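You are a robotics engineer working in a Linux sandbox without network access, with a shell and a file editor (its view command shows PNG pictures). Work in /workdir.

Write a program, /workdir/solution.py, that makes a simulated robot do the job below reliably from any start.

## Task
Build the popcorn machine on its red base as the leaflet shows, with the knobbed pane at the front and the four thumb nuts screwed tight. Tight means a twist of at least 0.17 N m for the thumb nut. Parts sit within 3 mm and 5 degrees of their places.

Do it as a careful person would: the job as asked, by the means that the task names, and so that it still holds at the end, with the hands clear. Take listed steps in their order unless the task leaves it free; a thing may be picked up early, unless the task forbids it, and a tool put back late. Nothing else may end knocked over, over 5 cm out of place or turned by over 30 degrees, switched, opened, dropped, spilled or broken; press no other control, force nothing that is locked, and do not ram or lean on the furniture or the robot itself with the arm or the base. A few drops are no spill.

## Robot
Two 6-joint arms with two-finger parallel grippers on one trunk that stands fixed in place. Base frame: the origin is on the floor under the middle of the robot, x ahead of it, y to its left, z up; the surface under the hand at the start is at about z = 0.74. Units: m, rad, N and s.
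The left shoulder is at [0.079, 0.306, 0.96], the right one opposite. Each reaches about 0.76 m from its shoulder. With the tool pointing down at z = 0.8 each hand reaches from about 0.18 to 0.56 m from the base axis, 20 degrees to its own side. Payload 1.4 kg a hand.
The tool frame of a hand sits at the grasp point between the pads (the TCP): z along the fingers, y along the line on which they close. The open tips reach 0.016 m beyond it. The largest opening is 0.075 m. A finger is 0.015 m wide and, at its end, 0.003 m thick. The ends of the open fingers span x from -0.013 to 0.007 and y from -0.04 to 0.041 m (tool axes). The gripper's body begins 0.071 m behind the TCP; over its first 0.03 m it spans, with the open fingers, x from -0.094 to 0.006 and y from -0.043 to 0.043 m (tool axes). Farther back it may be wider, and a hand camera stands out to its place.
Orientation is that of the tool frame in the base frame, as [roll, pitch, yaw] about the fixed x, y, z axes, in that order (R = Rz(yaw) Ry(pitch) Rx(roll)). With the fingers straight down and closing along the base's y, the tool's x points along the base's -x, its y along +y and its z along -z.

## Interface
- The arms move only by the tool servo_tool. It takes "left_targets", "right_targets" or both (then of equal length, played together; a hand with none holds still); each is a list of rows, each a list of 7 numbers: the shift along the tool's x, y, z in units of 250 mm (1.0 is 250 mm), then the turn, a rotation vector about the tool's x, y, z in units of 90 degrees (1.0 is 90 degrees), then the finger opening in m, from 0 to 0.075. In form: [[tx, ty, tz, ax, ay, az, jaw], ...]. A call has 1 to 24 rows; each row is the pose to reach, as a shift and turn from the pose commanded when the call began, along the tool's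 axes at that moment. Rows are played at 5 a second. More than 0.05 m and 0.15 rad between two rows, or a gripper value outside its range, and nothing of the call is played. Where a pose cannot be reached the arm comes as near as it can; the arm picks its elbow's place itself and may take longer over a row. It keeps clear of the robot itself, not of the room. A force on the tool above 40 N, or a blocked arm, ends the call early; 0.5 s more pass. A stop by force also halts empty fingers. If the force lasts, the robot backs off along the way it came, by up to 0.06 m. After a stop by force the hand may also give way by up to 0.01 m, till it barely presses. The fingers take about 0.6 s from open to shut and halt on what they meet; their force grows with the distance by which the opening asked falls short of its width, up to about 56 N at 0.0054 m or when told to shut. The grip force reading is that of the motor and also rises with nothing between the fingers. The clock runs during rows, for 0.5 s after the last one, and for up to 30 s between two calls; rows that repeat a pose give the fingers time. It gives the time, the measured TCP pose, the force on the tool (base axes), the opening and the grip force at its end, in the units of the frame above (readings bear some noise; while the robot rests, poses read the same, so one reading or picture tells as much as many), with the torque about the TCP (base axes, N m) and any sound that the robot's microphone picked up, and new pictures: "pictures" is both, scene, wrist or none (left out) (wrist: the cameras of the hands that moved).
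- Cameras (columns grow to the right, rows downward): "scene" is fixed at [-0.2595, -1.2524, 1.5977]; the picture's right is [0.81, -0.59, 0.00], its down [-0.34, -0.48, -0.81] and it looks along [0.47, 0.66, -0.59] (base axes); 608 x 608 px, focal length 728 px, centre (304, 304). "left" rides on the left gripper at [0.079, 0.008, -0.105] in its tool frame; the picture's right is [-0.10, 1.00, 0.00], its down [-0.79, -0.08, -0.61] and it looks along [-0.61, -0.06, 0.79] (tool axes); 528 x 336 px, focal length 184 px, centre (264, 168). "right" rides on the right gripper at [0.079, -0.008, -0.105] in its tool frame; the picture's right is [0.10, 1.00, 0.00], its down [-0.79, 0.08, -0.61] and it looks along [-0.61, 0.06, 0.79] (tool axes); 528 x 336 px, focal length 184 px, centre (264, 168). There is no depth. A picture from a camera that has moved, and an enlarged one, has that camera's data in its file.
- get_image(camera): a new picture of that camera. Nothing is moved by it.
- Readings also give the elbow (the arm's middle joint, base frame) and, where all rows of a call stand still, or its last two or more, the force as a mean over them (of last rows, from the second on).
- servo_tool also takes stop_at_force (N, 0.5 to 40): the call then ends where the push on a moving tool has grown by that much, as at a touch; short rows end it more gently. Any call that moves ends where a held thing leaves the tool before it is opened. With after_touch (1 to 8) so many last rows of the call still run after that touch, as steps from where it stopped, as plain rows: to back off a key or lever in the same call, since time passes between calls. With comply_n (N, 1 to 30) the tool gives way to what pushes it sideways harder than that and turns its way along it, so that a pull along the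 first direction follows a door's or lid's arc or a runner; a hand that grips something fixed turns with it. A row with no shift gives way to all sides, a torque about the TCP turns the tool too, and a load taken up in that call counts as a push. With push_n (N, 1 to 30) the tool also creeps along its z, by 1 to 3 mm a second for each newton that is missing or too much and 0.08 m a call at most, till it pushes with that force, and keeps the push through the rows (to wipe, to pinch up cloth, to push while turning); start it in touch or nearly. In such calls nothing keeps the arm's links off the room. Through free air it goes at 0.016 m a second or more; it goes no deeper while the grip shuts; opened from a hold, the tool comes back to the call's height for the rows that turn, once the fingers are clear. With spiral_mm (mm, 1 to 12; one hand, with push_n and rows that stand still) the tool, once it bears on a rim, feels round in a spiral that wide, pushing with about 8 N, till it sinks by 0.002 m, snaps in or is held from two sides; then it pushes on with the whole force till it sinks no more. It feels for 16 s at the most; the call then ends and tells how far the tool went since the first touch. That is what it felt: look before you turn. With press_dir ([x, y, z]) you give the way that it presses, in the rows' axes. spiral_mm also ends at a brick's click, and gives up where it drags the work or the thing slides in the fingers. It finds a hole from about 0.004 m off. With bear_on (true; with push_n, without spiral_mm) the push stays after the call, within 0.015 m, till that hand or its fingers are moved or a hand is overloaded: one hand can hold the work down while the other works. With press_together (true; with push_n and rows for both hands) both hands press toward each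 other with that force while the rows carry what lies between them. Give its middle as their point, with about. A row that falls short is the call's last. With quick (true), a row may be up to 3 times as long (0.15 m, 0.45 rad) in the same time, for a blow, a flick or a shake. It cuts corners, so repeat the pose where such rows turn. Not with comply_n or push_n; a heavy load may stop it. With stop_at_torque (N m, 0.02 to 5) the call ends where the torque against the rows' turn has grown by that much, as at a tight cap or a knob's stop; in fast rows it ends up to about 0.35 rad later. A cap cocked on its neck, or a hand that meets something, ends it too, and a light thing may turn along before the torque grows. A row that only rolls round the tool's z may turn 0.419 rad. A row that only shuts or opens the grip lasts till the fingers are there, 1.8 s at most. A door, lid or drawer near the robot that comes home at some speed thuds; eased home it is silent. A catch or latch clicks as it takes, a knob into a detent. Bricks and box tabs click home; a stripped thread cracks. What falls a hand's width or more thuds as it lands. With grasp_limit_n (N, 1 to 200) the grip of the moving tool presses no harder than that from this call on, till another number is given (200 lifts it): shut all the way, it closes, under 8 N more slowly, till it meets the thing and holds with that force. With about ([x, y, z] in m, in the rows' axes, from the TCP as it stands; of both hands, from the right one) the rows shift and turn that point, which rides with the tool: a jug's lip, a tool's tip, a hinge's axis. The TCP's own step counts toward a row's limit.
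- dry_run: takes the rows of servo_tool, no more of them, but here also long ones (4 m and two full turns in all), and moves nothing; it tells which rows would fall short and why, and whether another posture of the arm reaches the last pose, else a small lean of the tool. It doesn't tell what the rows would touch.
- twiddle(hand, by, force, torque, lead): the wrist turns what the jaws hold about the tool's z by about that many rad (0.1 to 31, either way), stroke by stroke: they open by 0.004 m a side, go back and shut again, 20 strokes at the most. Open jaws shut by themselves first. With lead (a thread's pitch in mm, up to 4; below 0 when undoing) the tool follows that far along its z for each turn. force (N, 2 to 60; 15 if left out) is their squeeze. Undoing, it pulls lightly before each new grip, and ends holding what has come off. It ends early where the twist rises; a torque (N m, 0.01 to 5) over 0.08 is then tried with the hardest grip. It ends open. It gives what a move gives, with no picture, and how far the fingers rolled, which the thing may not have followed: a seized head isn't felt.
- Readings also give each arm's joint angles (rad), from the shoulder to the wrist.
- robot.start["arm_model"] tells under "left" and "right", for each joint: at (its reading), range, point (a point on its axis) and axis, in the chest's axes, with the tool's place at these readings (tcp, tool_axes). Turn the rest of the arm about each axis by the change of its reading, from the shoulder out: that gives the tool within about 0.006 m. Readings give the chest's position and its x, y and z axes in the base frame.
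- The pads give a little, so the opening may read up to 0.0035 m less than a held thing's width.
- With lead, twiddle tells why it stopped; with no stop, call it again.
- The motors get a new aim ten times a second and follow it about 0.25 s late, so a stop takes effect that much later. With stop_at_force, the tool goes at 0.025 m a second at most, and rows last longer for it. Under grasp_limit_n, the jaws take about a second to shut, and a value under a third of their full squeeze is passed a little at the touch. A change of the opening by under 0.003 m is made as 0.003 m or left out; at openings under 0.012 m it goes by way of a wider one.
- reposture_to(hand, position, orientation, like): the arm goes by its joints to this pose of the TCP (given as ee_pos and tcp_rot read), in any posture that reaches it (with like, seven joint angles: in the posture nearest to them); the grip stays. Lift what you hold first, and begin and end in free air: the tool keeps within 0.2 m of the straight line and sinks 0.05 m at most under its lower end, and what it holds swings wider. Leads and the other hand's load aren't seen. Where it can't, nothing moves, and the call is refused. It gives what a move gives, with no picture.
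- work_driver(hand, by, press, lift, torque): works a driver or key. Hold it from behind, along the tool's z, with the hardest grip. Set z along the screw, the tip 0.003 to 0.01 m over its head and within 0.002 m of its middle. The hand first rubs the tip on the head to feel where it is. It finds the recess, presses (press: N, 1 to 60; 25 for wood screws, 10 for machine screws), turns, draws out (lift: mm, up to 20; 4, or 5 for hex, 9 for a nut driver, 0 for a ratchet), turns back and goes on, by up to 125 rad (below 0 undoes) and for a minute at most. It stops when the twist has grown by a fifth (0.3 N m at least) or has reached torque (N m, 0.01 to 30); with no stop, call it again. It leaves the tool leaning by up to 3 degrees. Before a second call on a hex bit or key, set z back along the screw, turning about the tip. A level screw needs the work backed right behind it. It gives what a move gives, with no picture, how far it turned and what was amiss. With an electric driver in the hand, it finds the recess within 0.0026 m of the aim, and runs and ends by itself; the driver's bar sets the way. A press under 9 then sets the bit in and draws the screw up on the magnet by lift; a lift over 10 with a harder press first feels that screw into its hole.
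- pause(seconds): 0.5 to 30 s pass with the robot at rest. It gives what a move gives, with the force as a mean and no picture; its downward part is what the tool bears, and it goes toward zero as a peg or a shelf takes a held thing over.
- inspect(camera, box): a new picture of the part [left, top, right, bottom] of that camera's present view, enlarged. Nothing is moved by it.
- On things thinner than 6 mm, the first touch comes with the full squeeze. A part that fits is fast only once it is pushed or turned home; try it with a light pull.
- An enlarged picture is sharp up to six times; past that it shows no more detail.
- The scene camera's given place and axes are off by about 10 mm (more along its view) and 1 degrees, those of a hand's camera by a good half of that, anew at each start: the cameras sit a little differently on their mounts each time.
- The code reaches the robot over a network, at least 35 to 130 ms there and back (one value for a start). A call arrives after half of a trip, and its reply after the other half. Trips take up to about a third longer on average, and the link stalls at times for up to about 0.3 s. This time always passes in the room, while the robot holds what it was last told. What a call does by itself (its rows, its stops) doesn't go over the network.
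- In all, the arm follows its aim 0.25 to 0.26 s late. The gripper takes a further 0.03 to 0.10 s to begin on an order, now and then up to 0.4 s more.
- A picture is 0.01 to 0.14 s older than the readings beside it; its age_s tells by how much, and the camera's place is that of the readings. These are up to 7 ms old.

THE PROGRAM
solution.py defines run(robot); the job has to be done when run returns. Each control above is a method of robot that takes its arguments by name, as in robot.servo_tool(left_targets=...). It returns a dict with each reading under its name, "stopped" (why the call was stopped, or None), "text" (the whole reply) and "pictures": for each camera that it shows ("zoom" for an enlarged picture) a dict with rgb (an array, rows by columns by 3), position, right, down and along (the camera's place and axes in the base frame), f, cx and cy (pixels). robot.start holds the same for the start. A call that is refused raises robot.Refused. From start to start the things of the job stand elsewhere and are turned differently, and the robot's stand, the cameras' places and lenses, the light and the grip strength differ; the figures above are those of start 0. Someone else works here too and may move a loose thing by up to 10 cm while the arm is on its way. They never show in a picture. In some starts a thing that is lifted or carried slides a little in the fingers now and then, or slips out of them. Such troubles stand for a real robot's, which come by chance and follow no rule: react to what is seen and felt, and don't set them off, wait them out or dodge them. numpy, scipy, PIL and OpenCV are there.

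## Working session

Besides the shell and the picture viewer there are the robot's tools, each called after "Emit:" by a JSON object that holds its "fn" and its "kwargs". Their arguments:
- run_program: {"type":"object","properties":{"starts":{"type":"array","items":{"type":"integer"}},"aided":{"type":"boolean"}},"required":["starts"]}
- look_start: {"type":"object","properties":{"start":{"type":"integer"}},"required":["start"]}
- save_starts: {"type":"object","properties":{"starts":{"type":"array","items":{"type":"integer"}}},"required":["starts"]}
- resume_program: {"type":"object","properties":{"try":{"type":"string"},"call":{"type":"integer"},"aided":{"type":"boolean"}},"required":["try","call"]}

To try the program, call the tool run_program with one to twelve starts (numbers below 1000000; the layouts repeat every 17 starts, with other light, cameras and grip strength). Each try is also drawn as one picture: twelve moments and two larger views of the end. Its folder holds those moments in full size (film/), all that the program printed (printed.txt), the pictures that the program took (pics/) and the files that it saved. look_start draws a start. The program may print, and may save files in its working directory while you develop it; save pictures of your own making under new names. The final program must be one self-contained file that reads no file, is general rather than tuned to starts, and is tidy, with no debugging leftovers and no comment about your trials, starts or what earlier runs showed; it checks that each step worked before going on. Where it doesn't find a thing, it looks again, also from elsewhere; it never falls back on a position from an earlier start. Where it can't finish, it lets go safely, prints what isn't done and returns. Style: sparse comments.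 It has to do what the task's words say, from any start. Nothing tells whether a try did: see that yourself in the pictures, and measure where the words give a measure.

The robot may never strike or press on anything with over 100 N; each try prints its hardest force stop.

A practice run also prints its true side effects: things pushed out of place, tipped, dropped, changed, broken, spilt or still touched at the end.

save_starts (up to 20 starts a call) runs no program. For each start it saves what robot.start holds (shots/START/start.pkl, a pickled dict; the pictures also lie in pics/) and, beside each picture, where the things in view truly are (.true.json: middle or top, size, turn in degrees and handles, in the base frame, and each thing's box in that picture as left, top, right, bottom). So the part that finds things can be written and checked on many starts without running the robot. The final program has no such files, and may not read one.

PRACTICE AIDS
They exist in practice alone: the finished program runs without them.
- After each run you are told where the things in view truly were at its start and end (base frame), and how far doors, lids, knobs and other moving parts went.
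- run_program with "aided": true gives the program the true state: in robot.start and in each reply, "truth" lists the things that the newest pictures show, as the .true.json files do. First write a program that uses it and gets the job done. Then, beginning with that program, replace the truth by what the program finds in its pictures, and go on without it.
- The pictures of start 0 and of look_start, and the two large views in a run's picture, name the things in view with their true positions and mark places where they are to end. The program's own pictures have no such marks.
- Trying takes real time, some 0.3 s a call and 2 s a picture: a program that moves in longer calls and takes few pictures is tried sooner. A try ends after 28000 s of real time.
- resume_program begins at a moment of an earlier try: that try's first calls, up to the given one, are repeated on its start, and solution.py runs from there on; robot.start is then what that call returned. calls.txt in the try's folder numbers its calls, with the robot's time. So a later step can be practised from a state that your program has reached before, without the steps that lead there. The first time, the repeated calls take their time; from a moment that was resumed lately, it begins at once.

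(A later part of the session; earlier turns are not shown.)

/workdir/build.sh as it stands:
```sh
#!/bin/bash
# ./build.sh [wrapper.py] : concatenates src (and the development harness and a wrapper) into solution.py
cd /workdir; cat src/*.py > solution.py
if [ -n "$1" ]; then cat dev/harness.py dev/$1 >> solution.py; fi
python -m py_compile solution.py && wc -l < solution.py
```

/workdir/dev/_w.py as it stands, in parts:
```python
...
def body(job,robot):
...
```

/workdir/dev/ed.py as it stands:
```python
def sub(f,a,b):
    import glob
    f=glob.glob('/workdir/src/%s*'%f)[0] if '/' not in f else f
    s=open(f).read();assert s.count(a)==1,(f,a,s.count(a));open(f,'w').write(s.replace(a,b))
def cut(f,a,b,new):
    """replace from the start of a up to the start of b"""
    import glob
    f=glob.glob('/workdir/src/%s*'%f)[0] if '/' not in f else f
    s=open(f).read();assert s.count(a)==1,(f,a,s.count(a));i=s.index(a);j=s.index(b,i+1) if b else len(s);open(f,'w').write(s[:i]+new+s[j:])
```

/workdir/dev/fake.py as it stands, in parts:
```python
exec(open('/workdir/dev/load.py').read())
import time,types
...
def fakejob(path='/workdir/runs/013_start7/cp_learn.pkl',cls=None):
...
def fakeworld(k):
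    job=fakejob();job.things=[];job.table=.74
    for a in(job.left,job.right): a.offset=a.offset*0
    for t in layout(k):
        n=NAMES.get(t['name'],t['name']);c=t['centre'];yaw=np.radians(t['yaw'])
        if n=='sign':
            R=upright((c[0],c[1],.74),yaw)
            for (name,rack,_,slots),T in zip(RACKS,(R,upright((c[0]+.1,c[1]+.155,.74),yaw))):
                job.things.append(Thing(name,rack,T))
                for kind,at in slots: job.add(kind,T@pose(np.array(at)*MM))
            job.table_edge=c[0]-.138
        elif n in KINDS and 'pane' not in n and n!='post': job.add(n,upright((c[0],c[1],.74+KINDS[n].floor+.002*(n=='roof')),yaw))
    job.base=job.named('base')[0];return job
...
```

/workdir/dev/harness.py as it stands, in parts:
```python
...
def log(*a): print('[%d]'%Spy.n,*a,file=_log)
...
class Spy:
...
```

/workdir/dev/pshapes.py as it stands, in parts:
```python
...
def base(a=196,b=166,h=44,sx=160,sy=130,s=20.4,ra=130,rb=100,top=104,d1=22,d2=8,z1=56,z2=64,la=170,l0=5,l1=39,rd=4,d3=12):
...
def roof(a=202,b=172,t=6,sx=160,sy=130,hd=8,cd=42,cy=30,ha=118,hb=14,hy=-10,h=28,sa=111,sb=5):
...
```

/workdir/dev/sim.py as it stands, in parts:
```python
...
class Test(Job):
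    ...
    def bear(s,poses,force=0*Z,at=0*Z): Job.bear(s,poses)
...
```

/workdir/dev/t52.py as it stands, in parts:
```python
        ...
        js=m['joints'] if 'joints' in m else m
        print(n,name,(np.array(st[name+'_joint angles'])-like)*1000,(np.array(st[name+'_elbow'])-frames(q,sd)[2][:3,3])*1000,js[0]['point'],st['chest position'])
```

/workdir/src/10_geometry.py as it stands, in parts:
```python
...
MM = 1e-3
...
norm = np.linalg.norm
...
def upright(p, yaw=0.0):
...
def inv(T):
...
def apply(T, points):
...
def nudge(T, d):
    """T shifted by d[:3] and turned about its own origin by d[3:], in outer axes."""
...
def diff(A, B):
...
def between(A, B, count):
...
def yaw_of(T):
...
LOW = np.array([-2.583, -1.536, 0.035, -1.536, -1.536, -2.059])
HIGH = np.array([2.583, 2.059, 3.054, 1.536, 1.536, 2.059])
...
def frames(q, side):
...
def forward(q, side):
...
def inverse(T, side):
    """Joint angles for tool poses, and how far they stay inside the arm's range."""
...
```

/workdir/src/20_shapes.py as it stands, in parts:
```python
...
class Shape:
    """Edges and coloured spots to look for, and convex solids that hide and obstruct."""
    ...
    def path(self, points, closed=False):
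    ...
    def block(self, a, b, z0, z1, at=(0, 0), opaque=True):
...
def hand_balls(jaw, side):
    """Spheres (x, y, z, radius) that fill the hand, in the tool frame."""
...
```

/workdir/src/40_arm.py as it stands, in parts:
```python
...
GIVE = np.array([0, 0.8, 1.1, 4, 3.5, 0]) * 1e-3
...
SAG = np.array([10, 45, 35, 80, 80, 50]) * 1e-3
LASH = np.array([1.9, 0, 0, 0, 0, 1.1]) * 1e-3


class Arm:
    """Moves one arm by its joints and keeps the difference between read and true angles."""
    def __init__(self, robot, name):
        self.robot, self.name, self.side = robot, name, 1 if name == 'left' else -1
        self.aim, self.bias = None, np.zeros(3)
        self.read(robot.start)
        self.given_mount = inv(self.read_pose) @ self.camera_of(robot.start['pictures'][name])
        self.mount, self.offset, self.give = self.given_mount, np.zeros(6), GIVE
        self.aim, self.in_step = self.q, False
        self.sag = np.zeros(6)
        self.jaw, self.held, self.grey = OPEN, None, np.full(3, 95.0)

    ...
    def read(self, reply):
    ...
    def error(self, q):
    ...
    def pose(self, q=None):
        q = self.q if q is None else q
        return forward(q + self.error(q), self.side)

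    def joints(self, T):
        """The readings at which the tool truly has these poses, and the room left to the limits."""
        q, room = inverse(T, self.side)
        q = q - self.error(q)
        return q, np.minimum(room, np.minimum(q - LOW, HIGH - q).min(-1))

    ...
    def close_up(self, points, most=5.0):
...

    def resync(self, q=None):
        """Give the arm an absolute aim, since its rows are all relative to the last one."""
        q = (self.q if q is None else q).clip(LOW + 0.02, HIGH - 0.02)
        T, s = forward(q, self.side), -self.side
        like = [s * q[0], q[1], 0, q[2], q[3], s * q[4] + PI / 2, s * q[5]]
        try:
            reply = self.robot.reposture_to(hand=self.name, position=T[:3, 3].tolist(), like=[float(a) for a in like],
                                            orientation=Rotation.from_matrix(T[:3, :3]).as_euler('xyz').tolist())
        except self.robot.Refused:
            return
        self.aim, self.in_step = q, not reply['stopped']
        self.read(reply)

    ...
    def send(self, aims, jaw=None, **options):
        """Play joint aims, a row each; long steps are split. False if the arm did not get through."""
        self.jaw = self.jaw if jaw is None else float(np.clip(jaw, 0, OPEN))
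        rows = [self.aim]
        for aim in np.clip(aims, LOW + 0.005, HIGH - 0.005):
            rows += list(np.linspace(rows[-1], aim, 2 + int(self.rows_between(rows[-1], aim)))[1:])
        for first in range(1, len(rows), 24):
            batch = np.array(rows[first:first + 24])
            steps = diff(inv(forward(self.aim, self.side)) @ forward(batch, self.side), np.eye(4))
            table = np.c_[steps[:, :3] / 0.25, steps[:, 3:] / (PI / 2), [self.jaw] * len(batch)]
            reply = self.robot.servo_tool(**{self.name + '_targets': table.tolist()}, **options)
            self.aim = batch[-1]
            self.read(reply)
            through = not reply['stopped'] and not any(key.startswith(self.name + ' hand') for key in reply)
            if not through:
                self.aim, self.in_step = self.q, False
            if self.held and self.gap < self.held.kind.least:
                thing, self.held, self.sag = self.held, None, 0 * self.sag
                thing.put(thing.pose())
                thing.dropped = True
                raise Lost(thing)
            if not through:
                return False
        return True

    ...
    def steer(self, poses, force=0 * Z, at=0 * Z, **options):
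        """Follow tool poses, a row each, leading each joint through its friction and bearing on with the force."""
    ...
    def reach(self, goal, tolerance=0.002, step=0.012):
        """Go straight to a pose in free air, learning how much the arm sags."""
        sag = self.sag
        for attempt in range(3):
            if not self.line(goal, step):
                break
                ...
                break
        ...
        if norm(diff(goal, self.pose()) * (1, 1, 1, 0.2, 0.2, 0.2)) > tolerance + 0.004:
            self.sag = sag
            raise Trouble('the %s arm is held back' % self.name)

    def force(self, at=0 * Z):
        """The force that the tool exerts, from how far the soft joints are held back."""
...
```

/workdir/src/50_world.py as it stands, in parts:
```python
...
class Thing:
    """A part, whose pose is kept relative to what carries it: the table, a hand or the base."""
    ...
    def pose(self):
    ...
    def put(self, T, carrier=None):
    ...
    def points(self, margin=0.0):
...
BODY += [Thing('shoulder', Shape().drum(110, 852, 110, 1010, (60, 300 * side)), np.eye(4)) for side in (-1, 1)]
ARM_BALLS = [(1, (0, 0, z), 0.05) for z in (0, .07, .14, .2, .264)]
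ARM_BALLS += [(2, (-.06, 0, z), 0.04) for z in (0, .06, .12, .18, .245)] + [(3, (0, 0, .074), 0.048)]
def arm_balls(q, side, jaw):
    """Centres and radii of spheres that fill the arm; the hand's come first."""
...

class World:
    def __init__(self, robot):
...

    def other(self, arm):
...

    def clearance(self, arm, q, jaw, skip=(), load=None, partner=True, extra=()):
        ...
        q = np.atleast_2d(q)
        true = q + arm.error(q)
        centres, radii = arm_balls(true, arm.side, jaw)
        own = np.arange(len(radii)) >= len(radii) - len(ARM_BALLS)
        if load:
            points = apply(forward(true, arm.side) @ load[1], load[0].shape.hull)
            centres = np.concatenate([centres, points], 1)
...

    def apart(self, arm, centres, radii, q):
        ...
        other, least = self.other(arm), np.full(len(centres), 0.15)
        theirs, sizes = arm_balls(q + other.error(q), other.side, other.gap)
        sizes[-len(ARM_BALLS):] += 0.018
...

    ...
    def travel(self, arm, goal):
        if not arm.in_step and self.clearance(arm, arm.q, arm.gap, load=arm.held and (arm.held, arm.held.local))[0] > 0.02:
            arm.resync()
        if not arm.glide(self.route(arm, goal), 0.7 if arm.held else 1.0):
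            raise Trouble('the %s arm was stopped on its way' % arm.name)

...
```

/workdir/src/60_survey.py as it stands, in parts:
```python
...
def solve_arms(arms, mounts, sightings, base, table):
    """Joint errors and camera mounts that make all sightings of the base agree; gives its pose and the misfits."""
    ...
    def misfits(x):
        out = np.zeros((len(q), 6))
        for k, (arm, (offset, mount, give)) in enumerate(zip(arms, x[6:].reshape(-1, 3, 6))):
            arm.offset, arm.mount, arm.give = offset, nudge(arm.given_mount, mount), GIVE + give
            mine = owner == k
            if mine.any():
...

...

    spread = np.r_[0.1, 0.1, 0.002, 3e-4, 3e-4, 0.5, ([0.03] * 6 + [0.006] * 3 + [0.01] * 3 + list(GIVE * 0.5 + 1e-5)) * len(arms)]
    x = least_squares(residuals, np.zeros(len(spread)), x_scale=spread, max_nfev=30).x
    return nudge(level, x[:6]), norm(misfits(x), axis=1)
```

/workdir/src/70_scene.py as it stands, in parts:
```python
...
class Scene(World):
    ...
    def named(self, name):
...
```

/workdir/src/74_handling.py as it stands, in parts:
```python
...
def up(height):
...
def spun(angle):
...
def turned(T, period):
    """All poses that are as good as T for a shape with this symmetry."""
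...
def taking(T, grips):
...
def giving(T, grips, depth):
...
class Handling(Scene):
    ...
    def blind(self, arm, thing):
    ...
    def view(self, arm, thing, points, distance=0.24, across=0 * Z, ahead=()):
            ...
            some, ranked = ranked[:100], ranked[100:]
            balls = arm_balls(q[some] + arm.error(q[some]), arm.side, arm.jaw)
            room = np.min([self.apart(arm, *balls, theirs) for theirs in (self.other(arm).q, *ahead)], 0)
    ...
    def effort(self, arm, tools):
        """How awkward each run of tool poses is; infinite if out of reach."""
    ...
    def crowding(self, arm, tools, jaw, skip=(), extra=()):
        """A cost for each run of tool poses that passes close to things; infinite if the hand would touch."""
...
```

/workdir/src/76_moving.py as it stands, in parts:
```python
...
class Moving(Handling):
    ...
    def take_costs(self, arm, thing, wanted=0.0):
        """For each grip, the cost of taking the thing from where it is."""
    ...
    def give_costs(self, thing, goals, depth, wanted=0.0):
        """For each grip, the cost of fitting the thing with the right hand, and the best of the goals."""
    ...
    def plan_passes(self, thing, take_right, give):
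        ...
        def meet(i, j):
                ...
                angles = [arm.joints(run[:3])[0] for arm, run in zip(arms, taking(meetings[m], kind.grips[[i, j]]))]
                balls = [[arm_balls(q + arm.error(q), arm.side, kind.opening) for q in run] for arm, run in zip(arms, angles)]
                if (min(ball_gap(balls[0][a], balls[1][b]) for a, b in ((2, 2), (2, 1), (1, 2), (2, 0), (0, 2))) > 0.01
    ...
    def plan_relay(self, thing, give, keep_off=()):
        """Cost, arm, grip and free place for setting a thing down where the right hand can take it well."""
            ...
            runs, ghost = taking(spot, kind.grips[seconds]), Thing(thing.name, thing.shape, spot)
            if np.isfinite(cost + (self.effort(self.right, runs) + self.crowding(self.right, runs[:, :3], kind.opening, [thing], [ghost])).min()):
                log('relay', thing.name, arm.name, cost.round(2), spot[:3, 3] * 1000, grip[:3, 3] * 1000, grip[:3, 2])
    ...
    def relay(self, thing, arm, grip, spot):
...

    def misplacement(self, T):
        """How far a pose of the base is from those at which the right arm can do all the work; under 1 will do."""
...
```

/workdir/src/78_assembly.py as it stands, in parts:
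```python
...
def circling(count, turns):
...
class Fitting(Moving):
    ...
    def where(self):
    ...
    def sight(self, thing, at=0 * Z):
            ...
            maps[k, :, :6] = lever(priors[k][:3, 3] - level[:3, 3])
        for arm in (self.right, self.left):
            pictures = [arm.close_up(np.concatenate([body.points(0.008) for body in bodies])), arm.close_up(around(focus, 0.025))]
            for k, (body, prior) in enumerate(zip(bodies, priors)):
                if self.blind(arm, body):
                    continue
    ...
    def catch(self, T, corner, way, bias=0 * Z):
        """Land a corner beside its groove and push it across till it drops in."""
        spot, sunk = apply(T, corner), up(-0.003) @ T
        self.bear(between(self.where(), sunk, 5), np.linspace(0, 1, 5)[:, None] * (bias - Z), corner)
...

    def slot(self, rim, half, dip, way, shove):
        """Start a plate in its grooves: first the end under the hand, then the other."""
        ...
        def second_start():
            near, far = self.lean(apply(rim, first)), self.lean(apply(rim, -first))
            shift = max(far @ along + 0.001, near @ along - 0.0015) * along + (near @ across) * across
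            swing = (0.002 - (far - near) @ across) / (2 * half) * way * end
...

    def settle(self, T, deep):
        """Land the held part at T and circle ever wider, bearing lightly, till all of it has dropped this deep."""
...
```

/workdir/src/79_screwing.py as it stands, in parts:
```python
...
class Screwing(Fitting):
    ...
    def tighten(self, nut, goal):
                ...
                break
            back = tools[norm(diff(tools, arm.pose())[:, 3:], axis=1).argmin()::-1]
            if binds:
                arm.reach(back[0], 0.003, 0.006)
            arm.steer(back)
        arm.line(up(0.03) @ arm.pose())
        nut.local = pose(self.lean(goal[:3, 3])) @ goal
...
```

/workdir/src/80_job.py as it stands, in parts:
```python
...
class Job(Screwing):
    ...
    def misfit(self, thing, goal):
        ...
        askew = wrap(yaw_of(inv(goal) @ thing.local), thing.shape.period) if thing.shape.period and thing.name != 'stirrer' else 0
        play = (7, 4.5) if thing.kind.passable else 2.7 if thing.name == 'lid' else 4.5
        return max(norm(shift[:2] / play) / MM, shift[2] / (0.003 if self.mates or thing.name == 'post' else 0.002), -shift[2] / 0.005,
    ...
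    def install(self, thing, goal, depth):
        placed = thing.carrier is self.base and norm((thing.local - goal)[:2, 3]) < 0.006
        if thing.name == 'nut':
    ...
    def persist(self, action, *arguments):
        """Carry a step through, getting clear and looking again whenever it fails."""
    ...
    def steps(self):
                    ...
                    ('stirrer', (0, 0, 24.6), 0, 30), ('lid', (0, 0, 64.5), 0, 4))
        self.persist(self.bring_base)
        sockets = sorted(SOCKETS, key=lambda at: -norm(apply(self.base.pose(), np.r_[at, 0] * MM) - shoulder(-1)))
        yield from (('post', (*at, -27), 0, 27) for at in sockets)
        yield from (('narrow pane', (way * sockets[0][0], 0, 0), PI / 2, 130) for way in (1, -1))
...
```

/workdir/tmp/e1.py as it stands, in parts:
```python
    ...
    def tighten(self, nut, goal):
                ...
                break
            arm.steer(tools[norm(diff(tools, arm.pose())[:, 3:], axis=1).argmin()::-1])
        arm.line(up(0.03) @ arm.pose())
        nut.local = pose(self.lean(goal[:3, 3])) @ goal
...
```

```bash
cd /workdir && sed -i "s/js\[0\]\['point'\]/str(m)[:130]/" dev/t52.py && python dev/t52.py
```

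```text
032_start9 left [ 0.2 -1.3  0.   0.4  0.1  0.9  0.6] [-0.5  0.3  0.5] {'at': [-0.4002, 0.10612, 0.0, 1.73381, 1.30498, 1.58441, -0.39759], 'range': [[-2.58309, 3.01942], [-1.53589, 2.05949], [0.0, 0.0 [0.0001, 0.0, 0.9599]
032_start9 right [-0.3  0.2  0.   0.3 -1.2 -0.1  0.3] [ 0.2 -0.2  0.1] {'at': [0.16965, 0.08814, 0.0, 1.61146, 1.45962, 1.56451, 0.16912], 'range': [[-2.58309, 3.01942], [-1.53589, 2.05949], [0.0, 0.0] [0.0001, 0.0, 0.9599]
032_start11 left [ 1.3  1.4  0.   0.4 -0.4  0.8  0.7] [ 0.5 -0.3 -0.2] {'at': [-0.52604, 0.08482, 0.0, 1.75755, 1.29381, 1.5776, -0.52203], 'range': [[-2.58309, 3.01942], [-1.53589, 2.05949], [0.0, 0.0 [0.0001, 0.0, 0.9599]
032_start11 right [-0.5 -0.2  0.  -0.2 -0.9 -1.  -0.9] [-0.1  0.4  0.4] {'at': [0.48485, 0.18186, 0.0, 1.49487, 1.45037, 1.56224, 0.48363], 'range': [[-2.58309, 3.01942], [-1.53589, 2.05949], [0.0, 0.0] [0.0001, 0.0, 0.9599]
032_start6 left [ 0.1  1.3  0.   1.8 -1.5 -0.5  0.5] [-0.4  0.1  0.1] {'at': [-0.50859, 0.09512, 0.0, 1.57882, 1.45613, 1.57464, -0.50492], 'range': [[-2.58309, 3.01942], [-1.53589, 2.05949], [0.0, 0. [0.0001, 0.0002, 0.96]
032_start6 right [ 1.6  0.8  0.   0.  -0.3  0.5  0.1] [ 0.2 -0.2 -0.3] {'at': [0.53494, 0.25639, 0.0, 1.55038, 1.33204, 1.56259, 0.52918], 'range': [[-2.58309, 3.01942], [-1.53589, 2.05949], [0.0, 0.0] [0.0001, 0.0002, 0.96]
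```

```bash
cd /workdir && cat > /tmp/e2.py <<'E'
import sys;sys.path.insert(0,'/workdir/dev')
from ed import *
# arm model
sub('40',"self.mount, self.offset, self.give = self.given_mount, np.zeros(6), GIVE\n        self.aim, self.in_step = self.q, False",
 "self.mount, self.offset, self.give, self.shift = self.given_mount, np.zeros(6), GIVE, np.zeros(3)\n        self.aim, self.first, self.in_step = self.q, self.q, False")
sub('40',"        return forward(q + self.error(q), self.side)\n","""        return pose(self.shift) @ forward(q + self.error(q), self.side)

    def balls(self, q, jaw):
        \"\"\"Centres and radii of spheres that fill the arm; the hand's come first.\"\"\"
        F, hand = frames(q + self.error(q), self.side), hand_balls(jaw, self.side)
        links = np.stack([apply(F[link], at) for link, at, _ in ARM_BALLS], -2)
        return np.concatenate([apply(F[6], hand[:, :3]), links], -2) + self.shift, np.r_[hand[:, 3], [r for _, _, r in ARM_BALLS]]
""")
sub('40',"q, room = inverse(T, self.side)","q, room = inverse(pose(-self.shift) @ T, self.side)")
sub('40',"LASH = np.array([1.9, 0, 0, 0, 0, 1.1]) * 1e-3\n","""LASH = np.array([1.9, 0, 0, 0, 0, 1.1]) * 1e-3
ARM_BALLS = [(1, (0, 0, z), 0.05) for z in (0, .07, .14, .2, .264)]
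ARM_BALLS += [(2, (-.06, 0, z), 0.04) for z in (0, .06, .12, .18, .245)] + [(3, (0, 0, .074), 0.048)]
""")
cut('50',"ARM_BALLS = [(1,","class World","\n\n")
sub('50',"        true = q + arm.error(q)\n        centres, radii = arm_balls(true, arm.side, jaw)","        centres, radii = arm.balls(q, jaw)")
sub('50',"apply(forward(true, arm.side) @ load[1]","apply(arm.pose(q) @ load[1]")
sub('50',"arm_balls(q + other.error(q), other.side, other.gap)","other.balls(q, other.gap)")
sub('74',"arm_balls(q[some] + arm.error(q[some]), arm.side, arm.jaw)","arm.balls(q[some], arm.jaw)")
sub('76',"arm_balls(q + arm.error(q), arm.side, kind.opening)","arm.balls(q, kind.opening)")
sub('60',"""        for k, (arm, (offset, mount, give)) in enumerate(zip(arms, x[6:].reshape(-1, 3, 6))):
            arm.offset, arm.mount, arm.give = offset, nudge(arm.given_mount, mount), GIVE + give
""","""        for k, (arm, own) in enumerate(zip(arms, x[6:].reshape(len(arms), -1))):
            arm.offset, arm.mount, arm.give = own[:6], nudge(arm.given_mount, own[6:12]), GIVE + own[12:18]
            arm.shift = own[18:] + (forward(arm.first, arm.side) - forward(arm.first + arm.offset, arm.side))[:3, 3]
""")
sub('60',"""    spread = np.r_[0.1, 0.1, 0.002, 3e-4, 3e-4, 0.5, ([0.03] * 6 + [0.006] * 3 + [0.01] * 3 + list(GIVE * 0.5 + 1e-5)) * len(arms)]
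""","""    each = np.r_[12, 10, 10, 45, 30, 45, [6] * 3, [10] * 3, 500 * GIVE + 0.01, 5, 5, 3] * MM
    spread = np.r_[0.1, 0.1, 0.002, 3e-4, 3e-4, 0.5, np.tile(each, len(arms))]
""")
# resync
sub('40',"""    def resync(self, q=None):""","""    def resync(self):""")
sub('40',"q = (self.q if q is None else q).clip(LOW + 0.02, HIGH - 0.02)","q = self.aim.clip(LOW + 0.02, HIGH - 0.02)")
sub('40',"""        rows = [self.aim]
        for aim in""","""        if not self.in_step:
            self.resync()
        rows = [self.aim]
        for aim in""")
sub('40',"self.aim, self.in_step = self.q, False\n            if self.held","self.aim, self.in_step = self.q + self.sag, False\n            if self.held")
cut('50',"        if not arm.in_step and self.clearance","        if not arm.glide","")
sub('79',"""            back = tools[norm(diff(tools, arm.pose())[:, 3:], axis=1).argmin()::-1]
            if binds:
                arm.reach(back[0], 0.003, 0.006)
            arm.steer(back)
""","""            arm.steer(tools[norm(diff(tools, arm.pose())[:, 3:], axis=1).argmin()::-1])
""")
sub('40',"            self.sag = sag\n","            log('  HELD', diff(goal, self.pose()) * 1000, self.sag * 1000, (self.aim - self.q) * 1000, attempt)\n            self.sag = sag\n")
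# catch, sink, settle
cut('78',"        spot, sunk = apply(T, corner)","    def slot(",'''        spot, along, stray = apply(T, corner), np.cross(way, Z), 0.0
        self.bear(between(self.where(), up(-0.003) @ T, 5), np.linspace(0, 1, 5)[:, None] * (bias - Z), corner)
        for push in np.arange(0.15, 3.6, 0.3):
            moved = apply(self.where(), corner) - spot
            log('  catch', round(push, 1), round(moved @ way * 1000, 1), moved * 1000, self.right.force())
            if moved[2] < -0.0035 or moved @ way > 0.009:
                return moved @ way < 0.009
            stray = np.clip(stray + 0.6 * moved @ along, -0.003, 0.003)
            self.bear([pose((moved @ way + 0.001) * way - stray * along - 0.003 * Z) @ T] * 2, bias + push * way - 1.5 * Z, corner)
        return False

''')
sub('78',"max(far @ along + 0.001, near @ along - 0.0015)","max(far @ along + 0.0017, near @ along - 0.0015)")
cut('78',"    def settle(self, T, deep):",None,'''    def above(self, T):
        """How far the highest corner of the held part still is above where it would be at T."""
        hull = self.right.held.shape.hull
        return (apply(self.where(), hull) - apply(T, hull))[:, 2].max()

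    def settle(self, T, deep):
        """Land the held part at T and circle ever wider, bearing lightly, till all of it has dropped this deep."""
        self.bear(between(self.where(), up(-deep - 0.0015) @ T, 5))
        for radius in (3, 4, 5, 6, 7):
            log('  settle', radius, round(-self.above(T) * 1000, 1), diff(self.where(), T) * 1000, self.right.force())
            if self.above(T) < -deep:
                break
            T = pose((self.where() - T)[:3, 3] * (0.3, 0.3, 0)) @ T
            rounds = radius * MM * circling(16, 1.75) + (min(self.above(T), 0) - 0.0003 * radius) * Z
            self.bear(pose(rounds) @ T @ spun(0.015 * circling(16, 4)[:, 0]), -2 * Z)
        return self.above(T) < -deep

    def sink(self, goal, sway):
        """Lower the held part to its goal by stages, circling where it sticks; True once it is there."""
        stalls = 0
        while stalls < 4:
            strength, low = min(0.3 + 0.35 * stalls, 1), max(self.above(goal) - (0.015 if stalls else 0.03), 0)
            heights = np.r_[np.linspace(self.where()[2, 3] - goal[2, 3], low, 6)[1:], [low] * 8 * bool(stalls or not low)]
            rounds = circling(len(heights), len(heights) / 6)
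            self.bear(up(heights) @ goal @ spun(0.02 * strength * rounds[:, 0]), rounds * sway * strength - (2 + 2 * strength) * Z)
            log('  sunk', stalls, diff(self.where(), goal) * 1000)
            if stalls and self.where()[2, 3] - goal[2, 3] < (0.0038 if self.mates else 0.002):
                return True
            stalls = stalls + 1 if not low or self.above(goal) > low + 0.006 else 0
        return False
''')
# once the roof is on, it stands for the base
sub('78',"""        for arm in (self.right, self.left):
            pictures = [arm.close_up(np.concatenate([body.points(0.008) for body in bodies])),""","""        watched = bodies[any(mate.name == 'roof' for mate in self.mates):]
        for arm in (self.right, self.left):
            pictures = [arm.close_up(np.concatenate([body.points(0.008) for body in watched])),""")
sub('78',"if self.blind(arm, body):","if body not in watched or self.blind(arm, body):")
sub('80',"placed = thing.carrier is self.base and norm((thing.local - goal)[:2, 3]) < 0.006","placed = thing.carrier is self.base and norm((thing.local - goal)[:2, 3]) < 0.012")
sub('80',"play = (7, 4.5) if thing.kind.passable else 2.7 if thing.name == 'lid' else 4.5","play = (7, 4.5) if thing.kind.passable else {'lid': 2.7, 'nut': 7}.get(thing.name, 4.5)")
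s=open('/workdir/dev/harness.py').read()+'''
_rec=open('sends.pkl','wb');_send=Arm.send
def send(s,aims,jaw=None,**o):
    a0,q0=s.aim,s.q
    try: return _send(s,aims,jaw,**o)
    finally:
        f=sys._getframe(1);pickle.dump((Spy.n,s.side,[x.f_code.co_name for x in(f,f.f_back,f.f_back.f_back)],a0,q0,np.float32(aims),s.q,s.sag,s.held and s.held.name,s.in_step),_rec);_rec.flush()
Arm.send=send
'''
open('/workdir/dev/harness.py','w').write(s)
E
python /tmp/e2.py && ./build.sh && cat > dev/t53.py <<'E'
exec(open('/workdir/dev/fake.py').read())
np.set_printoptions(precision=1)
D=pickle.load(open('tmp/cal.pkl','rb'))
for n,d in D.items():
    if not d['S']: continue
    j=fakejob('/workdir/runs/%s/cp_learn.pkl'%n);arms=[j.left,j.right];S=[]
    for sd,q,seen_,info,tl,T in d['S']:
        p=types.SimpleNamespace(arm=arms[sd<0],q=q,tool=tl,T=T@inv(seen_));S.append((p,T,info))
    T,m=solve_arms(arms,{a:a.mount for a in arms},S,d['B'],.74)
    print(n,diff(T,d['truth'])[[0,1,2,5]]*1000,round(float((m**2).sum())),j.left.shift*1000,j.right.shift*1000)
E
python dev/t53.py
```

```text
2228
031_start17 [  0.   -2.   -1.5 -14.9] 20 [-8.1 -1.   1.7] [-6.5  3.8  4.8]
031_start18 [-2.1 -2.4 -1.1  0.9] 23 [ 0.2 -0.9  0.7] [-6.3  1.9  2.5]
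031_start19 [ 0.6 -0.5 -1.3  2.4] 53 [ 0.6 -4.2  0.9] [ 1.5 -3.8  1.2]
031_start20 [ 1.2 -0.9 -1.2 -8. ] 45 [1.2 0.4 1.9] [6.  3.6 1.4]
031_start21 [ 0.2  3.4 -1.4  0.9] 36 [6.9 3.5 0.4] [13.   6.7 -0.7]
031_start22 [-0.6 -4.6 -1.5 15.2] 24 [  7.3 -12.1   1.6] [-10.4  -9.6   0.8]
032_start10 [-2.4 -1.2 -1.1 -8. ] 25 [-1.1  6.5  2.4] [-2.   6.8 -1.2]
032_start11 [-0.2  5.3 -1.3  1.6] 39 [ 2.3  6.6 -1. ] [16.3  4.1 -4.1]
032_start6 [ 0.7 -1.  -1.4 -2.2] 26 [-1.3  0.7 -0. ] [-3.8 -0.9  1.6]
032_start8 [-0.1  0.6 -1.  -9. ] 35 [3.4 0.2 0.8] [4.8 1.4 0.4]
032_start9 [ 1.6 -0.3 -1.3 -6.5] 56 [15.8  0.3  1.2] [-23.3  -0.9   3.3]
```

```bash
cd /workdir && python - <<'E'
import sys;sys.path.insert(0,'/workdir/dev')
from ed import *
sub('78',"        while stalls < 4:\n","        for _ in range(16):\n")
sub('78',"self.above(goal) > low + 0.006 else 0\n","self.above(goal) > low + 0.006 else 0\n            if stalls == 4:\n                break\n")
E
cat > dev/t54.py <<'E'
exec(open('/workdir/dev/fake.py').read())
np.set_printoptions(precision=2)
j=fakejob('/workdir/runs/032_start6/cp_12.pkl');roof=j.named('roof')[0];goal=upright((0,0,.13));j.doubt=0
print(j.base.pose()[:3,3],yaw_of(j.base.pose()),j.misplacement(j.base.pose()),roof.pose()[:3,3],yaw_of(roof.pose()),[(t.name,t.pose()[:2,3]) for t in j.things if t.carrier is None and t.pose()[1,3]<-.05])
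K=roof.kind;runs=taking(roof.pose(),K.grips)
print('take effort',j.effort(j.right,runs).reshape(3,2,-1));print('take',j.take_costs(j.right,roof).reshape(3,2,-1))
print('give',j.give_costs(roof,turned(goal,roof.shape.period),.017)[0].reshape(3,2,-1))
print(j.right.joints(giving(j.base.pose()@goal,K.grips,.017))[1].min(-1).reshape(3,2,-1))
E
python dev/t54.py
```

```text
[ 0.39 -0.39  0.8 ] -2.6069114119508976 0.03342005790991198 [ 0.55 -0.56  0.74] -0.9899085725393868 [('base', array([ 0.39, -0.39])), ('leaflet', array([ 0.71, -0.43])), ('roof', array([ 0.55, -0.56])), ('cup', array([ 0.36, -0.11]))]
take effort [[[ inf  inf  inf  inf 0.22 0.12 0.09 0.08]
  [ inf  inf  inf  inf  inf  inf  inf  inf]]

 [[ inf  inf  inf  inf 0.45 0.14 0.1  0.08]
  [ inf  inf  inf  inf  inf  inf  inf  inf]]

 [[ inf  inf  inf  inf  inf 0.2  0.11 0.09]
  [ inf  inf  inf  inf  inf  inf  inf  inf]]]
take [[[inf inf inf inf inf inf inf inf]
  [inf inf inf inf inf inf inf inf]]

 [[inf inf inf inf inf inf inf inf]
  [inf inf inf inf inf inf inf inf]]

 [[inf inf inf inf inf inf inf inf]
  [inf inf inf inf inf inf inf inf]]]
give [[[ inf  inf  inf  inf  inf  inf  inf  inf]
  [ inf  inf 1.4  0.86 0.85 0.86 0.86  inf]]

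 [[ inf  inf  inf  inf  inf  inf  inf  inf]
  [ inf  inf 0.95 0.65 0.66 0.67 0.68 0.68]]

 [[ inf  inf  inf  inf  inf  inf  inf  inf]
  [ inf  inf 1.04 0.85 0.86 0.88 0.89 0.9 ]]]
[[[-0.15 -0.2  -0.26 -0.35 -0.44 -0.53 -0.73 -1.01]
  [-0.36 -0.13  0.06  0.23  0.4   0.56  0.73  0.8 ]]

 [[-0.09 -0.15 -0.22 -0.31 -0.4  -0.5  -0.61 -0.91]
  [-0.27 -0.07  0.09  0.25  0.4   0.55  0.69  0.77]]

 [[-0.02 -0.09 -0.16 -0.26 -0.36 -0.47 -0.57 -0.75]
  [-0.2  -0.03  0.11  0.26  0.39  0.52  0.65  0.74]]]
```

```bash
cd /workdir && cat dev/t22.py && python - <<'E'
import sys;sys.path.insert(0,'/workdir/dev')
from ed import *
sub('76',"self.crowding(self.right, runs[:, :3], kind.opening, [thing], [ghost])).min()):","self.crowding(self.right, runs[:, :3], kind.opening, [thing], [ghost, *keep_off])).min()):")
sub('76',"    def misplacement(self, T):",'''    def keep_in_reach(self, thing, goal, depth):
        """Move a part early if the frame, once it stands, would bar the way to it."""
        kind, frame = thing.kind, Thing('frame', Shape().block(184, 154, 0, 150), np.eye(4), self.base)
        runs = taking(thing.pose(), kind.grips)
        if min((self.effort(arm, runs) + self.crowding(arm, runs, kind.opening, [thing], [frame])).min() for arm in (self.left, self.right)) > 0.5:
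            plan = self.plan_relay(thing, self.give_costs(thing, turned(goal, thing.shape.period), depth)[0], [frame])
            if plan:
                self.relay(thing, *plan[1:])

    def misplacement(self, T):''')
E
```

```text
exec(open('/workdir/dev/fake.py').read())
np.set_printoptions(precision=1)
def plan(job,thing,goals,depth):
    take=job.take_costs(job.right,thing);give,goal=job.give_costs(thing,goals,depth*MM,take);cost=(take+give).min();how='d'
    if cost>1.6:
        ideal,_=job.give_costs(thing,goals,depth*MM)
        p=job.plan_passes(thing,take,ideal) if thing.kind.passable else job.plan_relay(thing,ideal)
        if p and p[0]<cost+.6: cost=p[0];how='p%d'%len(p[2]) if thing.kind.passable else 'r'+p[1].name[0]
    thing.carrier,thing.local=job.base,goals[0]
    return '%s %s%.1f'%(thing.name[:4],how+':',cost)
for k in map(int,sys.argv[1:]):
    job=fakeworld(k);out=[];t0=time.time()
    for name,z,d in (('pan',-4,58.5),('heater',-1.5,56),('pot',20.5,34),('stirrer',23.5,31),('lid',64.5,4)):
        thing=job.named(name)[0];out.append(plan(job,thing,turned(pose((0,0,z*MM)),thing.shape.period),d))
    try:
        for _ in range(3):
            if job.misplacement(job.base.pose())>=1:
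                g,path,way=job.plan_drag();job.base.put(path[-1]);out.append('DRAG %.0f mis %.1f'%(norm(path[-1,:3,3]-path[0,:3,3])*1000,job.misplacement(path[-1])))
    except Trouble as e: out.append(str(e))
    posts=sorted(job.named('post'),key=lambda t:t.pose()[0,3]);nar=sorted(job.named('narrow pane'),key=lambda t:t.pose()[0,3])
    S=sorted(SOCKETS,key=lambda s:-norm(apply(job.base.pose(),np.r_[s,0]*MM)-shoulder(-1)))
    for thing,at,yaw,depth in [(p,(*s,-27),0,27) for p,s in zip(posts,S)]+[(nar[0],(80,0,0),PI/2,130),(nar[1],(-80,0,0),PI/2,130),(job.named('wide pane')[0],(0,65,0),0,130),(job.named('knobbed pane')[0],(0,-65,0),0,130),(job.named('roof')[0],(0,0,130),0,17),(job.named('sign')[0],(0,-10,143),0,15)]:
        out.append(plan(job,thing,turned(upright(np.array(at)*MM,yaw),thing.shape.period),depth))
    print(k,' '.join(out),'t%.0f'%(time.time()-t0),flush=True)
```

```bash
cd /workdir && python - <<'E'
import sys;sys.path.insert(0,'/workdir/dev')
from ed import *
sub('80',"        self.persist(self.bring_base)\n","        self.persist(self.bring_base)\n        self.persist(self.keep_in_reach, self.named('roof')[0], up(0.13), 0.017)\n")
sub('/workdir/dev/t22.py',"    posts=sorted(","    job.relay=lambda t,a,g,s:(t.put(s),out.append('STAGE %s'%s[:2,3].round(2)));job.keep_in_reach(job.named('roof')[0],up(.13),.017)\n    posts=sorted(")
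sub('/workdir/dev/t22.py',"(job.named('sign')[0],","*[(c,(0,36,119.7),0,18.3) for c in job.named('cup')],(job.named('sign')[0],")
sub('/workdir/dev/t22.py',"return '%s %s%.1f'%(thing.name[:4],how+':',cost)","return '%s %s%.1f'%(thing.name[:4],how+':',cost) if cost>3.3 or thing.name in('roof','cup') else ''")
sub('/workdir/dev/t22.py',"' '.join(out)","' '.join(o for o in out if o)")
sub('/workdir/dev/fake.py',"    for a in(job.left,job.right): a.offset=a.offset*0","    for a in(job.left,job.right): a.offset=a.offset*0;a.shift=np.zeros(3)")
E
(python dev/t22.py 0 1 2 3 4 5 6 7 8 > tmp/a.txt 2>&1 & python dev/t22.py 9 10 11 12 13 14 15 16 > tmp/b.txt 2>&1; wait); cat tmp/a.txt tmp/b.txt
```

```text
0 DRAG 76 mis 0.3 roof rr:2.4 t7
1 DRAG 108 mis 0.2 wide p2:3.6 roof d:1.3 t16
2 DRAG 70 mis 0.2 roof d:1.3 t6
3 DRAG 118 mis 0.4 STAGE [ 0.3 -0.6] roof d:1.1 t10
4 DRAG 109 mis 0.2 roof d:1.5 t11
5 DRAG 147 mis 0.2 wide p2:3.7 roof rr:2.3 t13
6 DRAG 141 mis 0.4 wide p2:3.8 roof rr:2.3 t13
7 DRAG 360 mis 1.0 STAGE [ 0.6 -0.2] wide d:inf knob p2:3.9 roof d:1.5 sign p2:4.3 t19
8 DRAG 76 mis 0.1 STAGE [ 0.5 -0.6] roof d:1.2 t14
9 DRAG 203 mis 0.2 roof rr:2.7 t17
10 DRAG 104 mis 0.3 wide p2:3.7 roof d:1.5 t13
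11 DRAG 346 mis 1.3 DRAG 24 mis 1.3 DRAG 27 mis 1.1 narr p2:3.7 wide p2:4.5 knob p2:4.0 roof d:1.3 sign p1:3.4 t21
12 DRAG 323 mis 0.8 wide p2:4.6 knob p2:3.9 roof d:1.4 t16
13 DRAG 233 mis 0.8 STAGE [ 0.4 -0.6] wide p2:3.6 knob p2:4.3 roof d:1.4 t16
14 DRAG 209 mis 0.8 knob p2:4.0 roof rr:2.6 t12
15 DRAG 165 mis 0.3 roof rr:2.7 t8
16 pot d:inf DRAG 400 mis 0.8 STAGE [ 0.4 -0.1] wide p2:4.3 knob p2:4.0 roof d:1.1 t16
```

```bash
cd /workdir; wc -l src/*.py; ls
```

```text
   177 src/10_geometry.py
   254 src/20_shapes.py
   186 src/30_vision.py
   186 src/40_arm.py
   129 src/50_world.py
    52 src/60_survey.py
    90 src/62_search.py
    80 src/64_kinds.py
   167 src/70_scene.py
   198 src/74_handling.py
   255 src/76_moving.py
   196 src/78_assembly.py
    92 src/79_screwing.py
   178 src/80_job.py
  2240 total
__pycache__
build.sh
dev
pics
runs
shots
solution.py
src
src_bak5
src_bak6
src_bak7
start0
tmp
```

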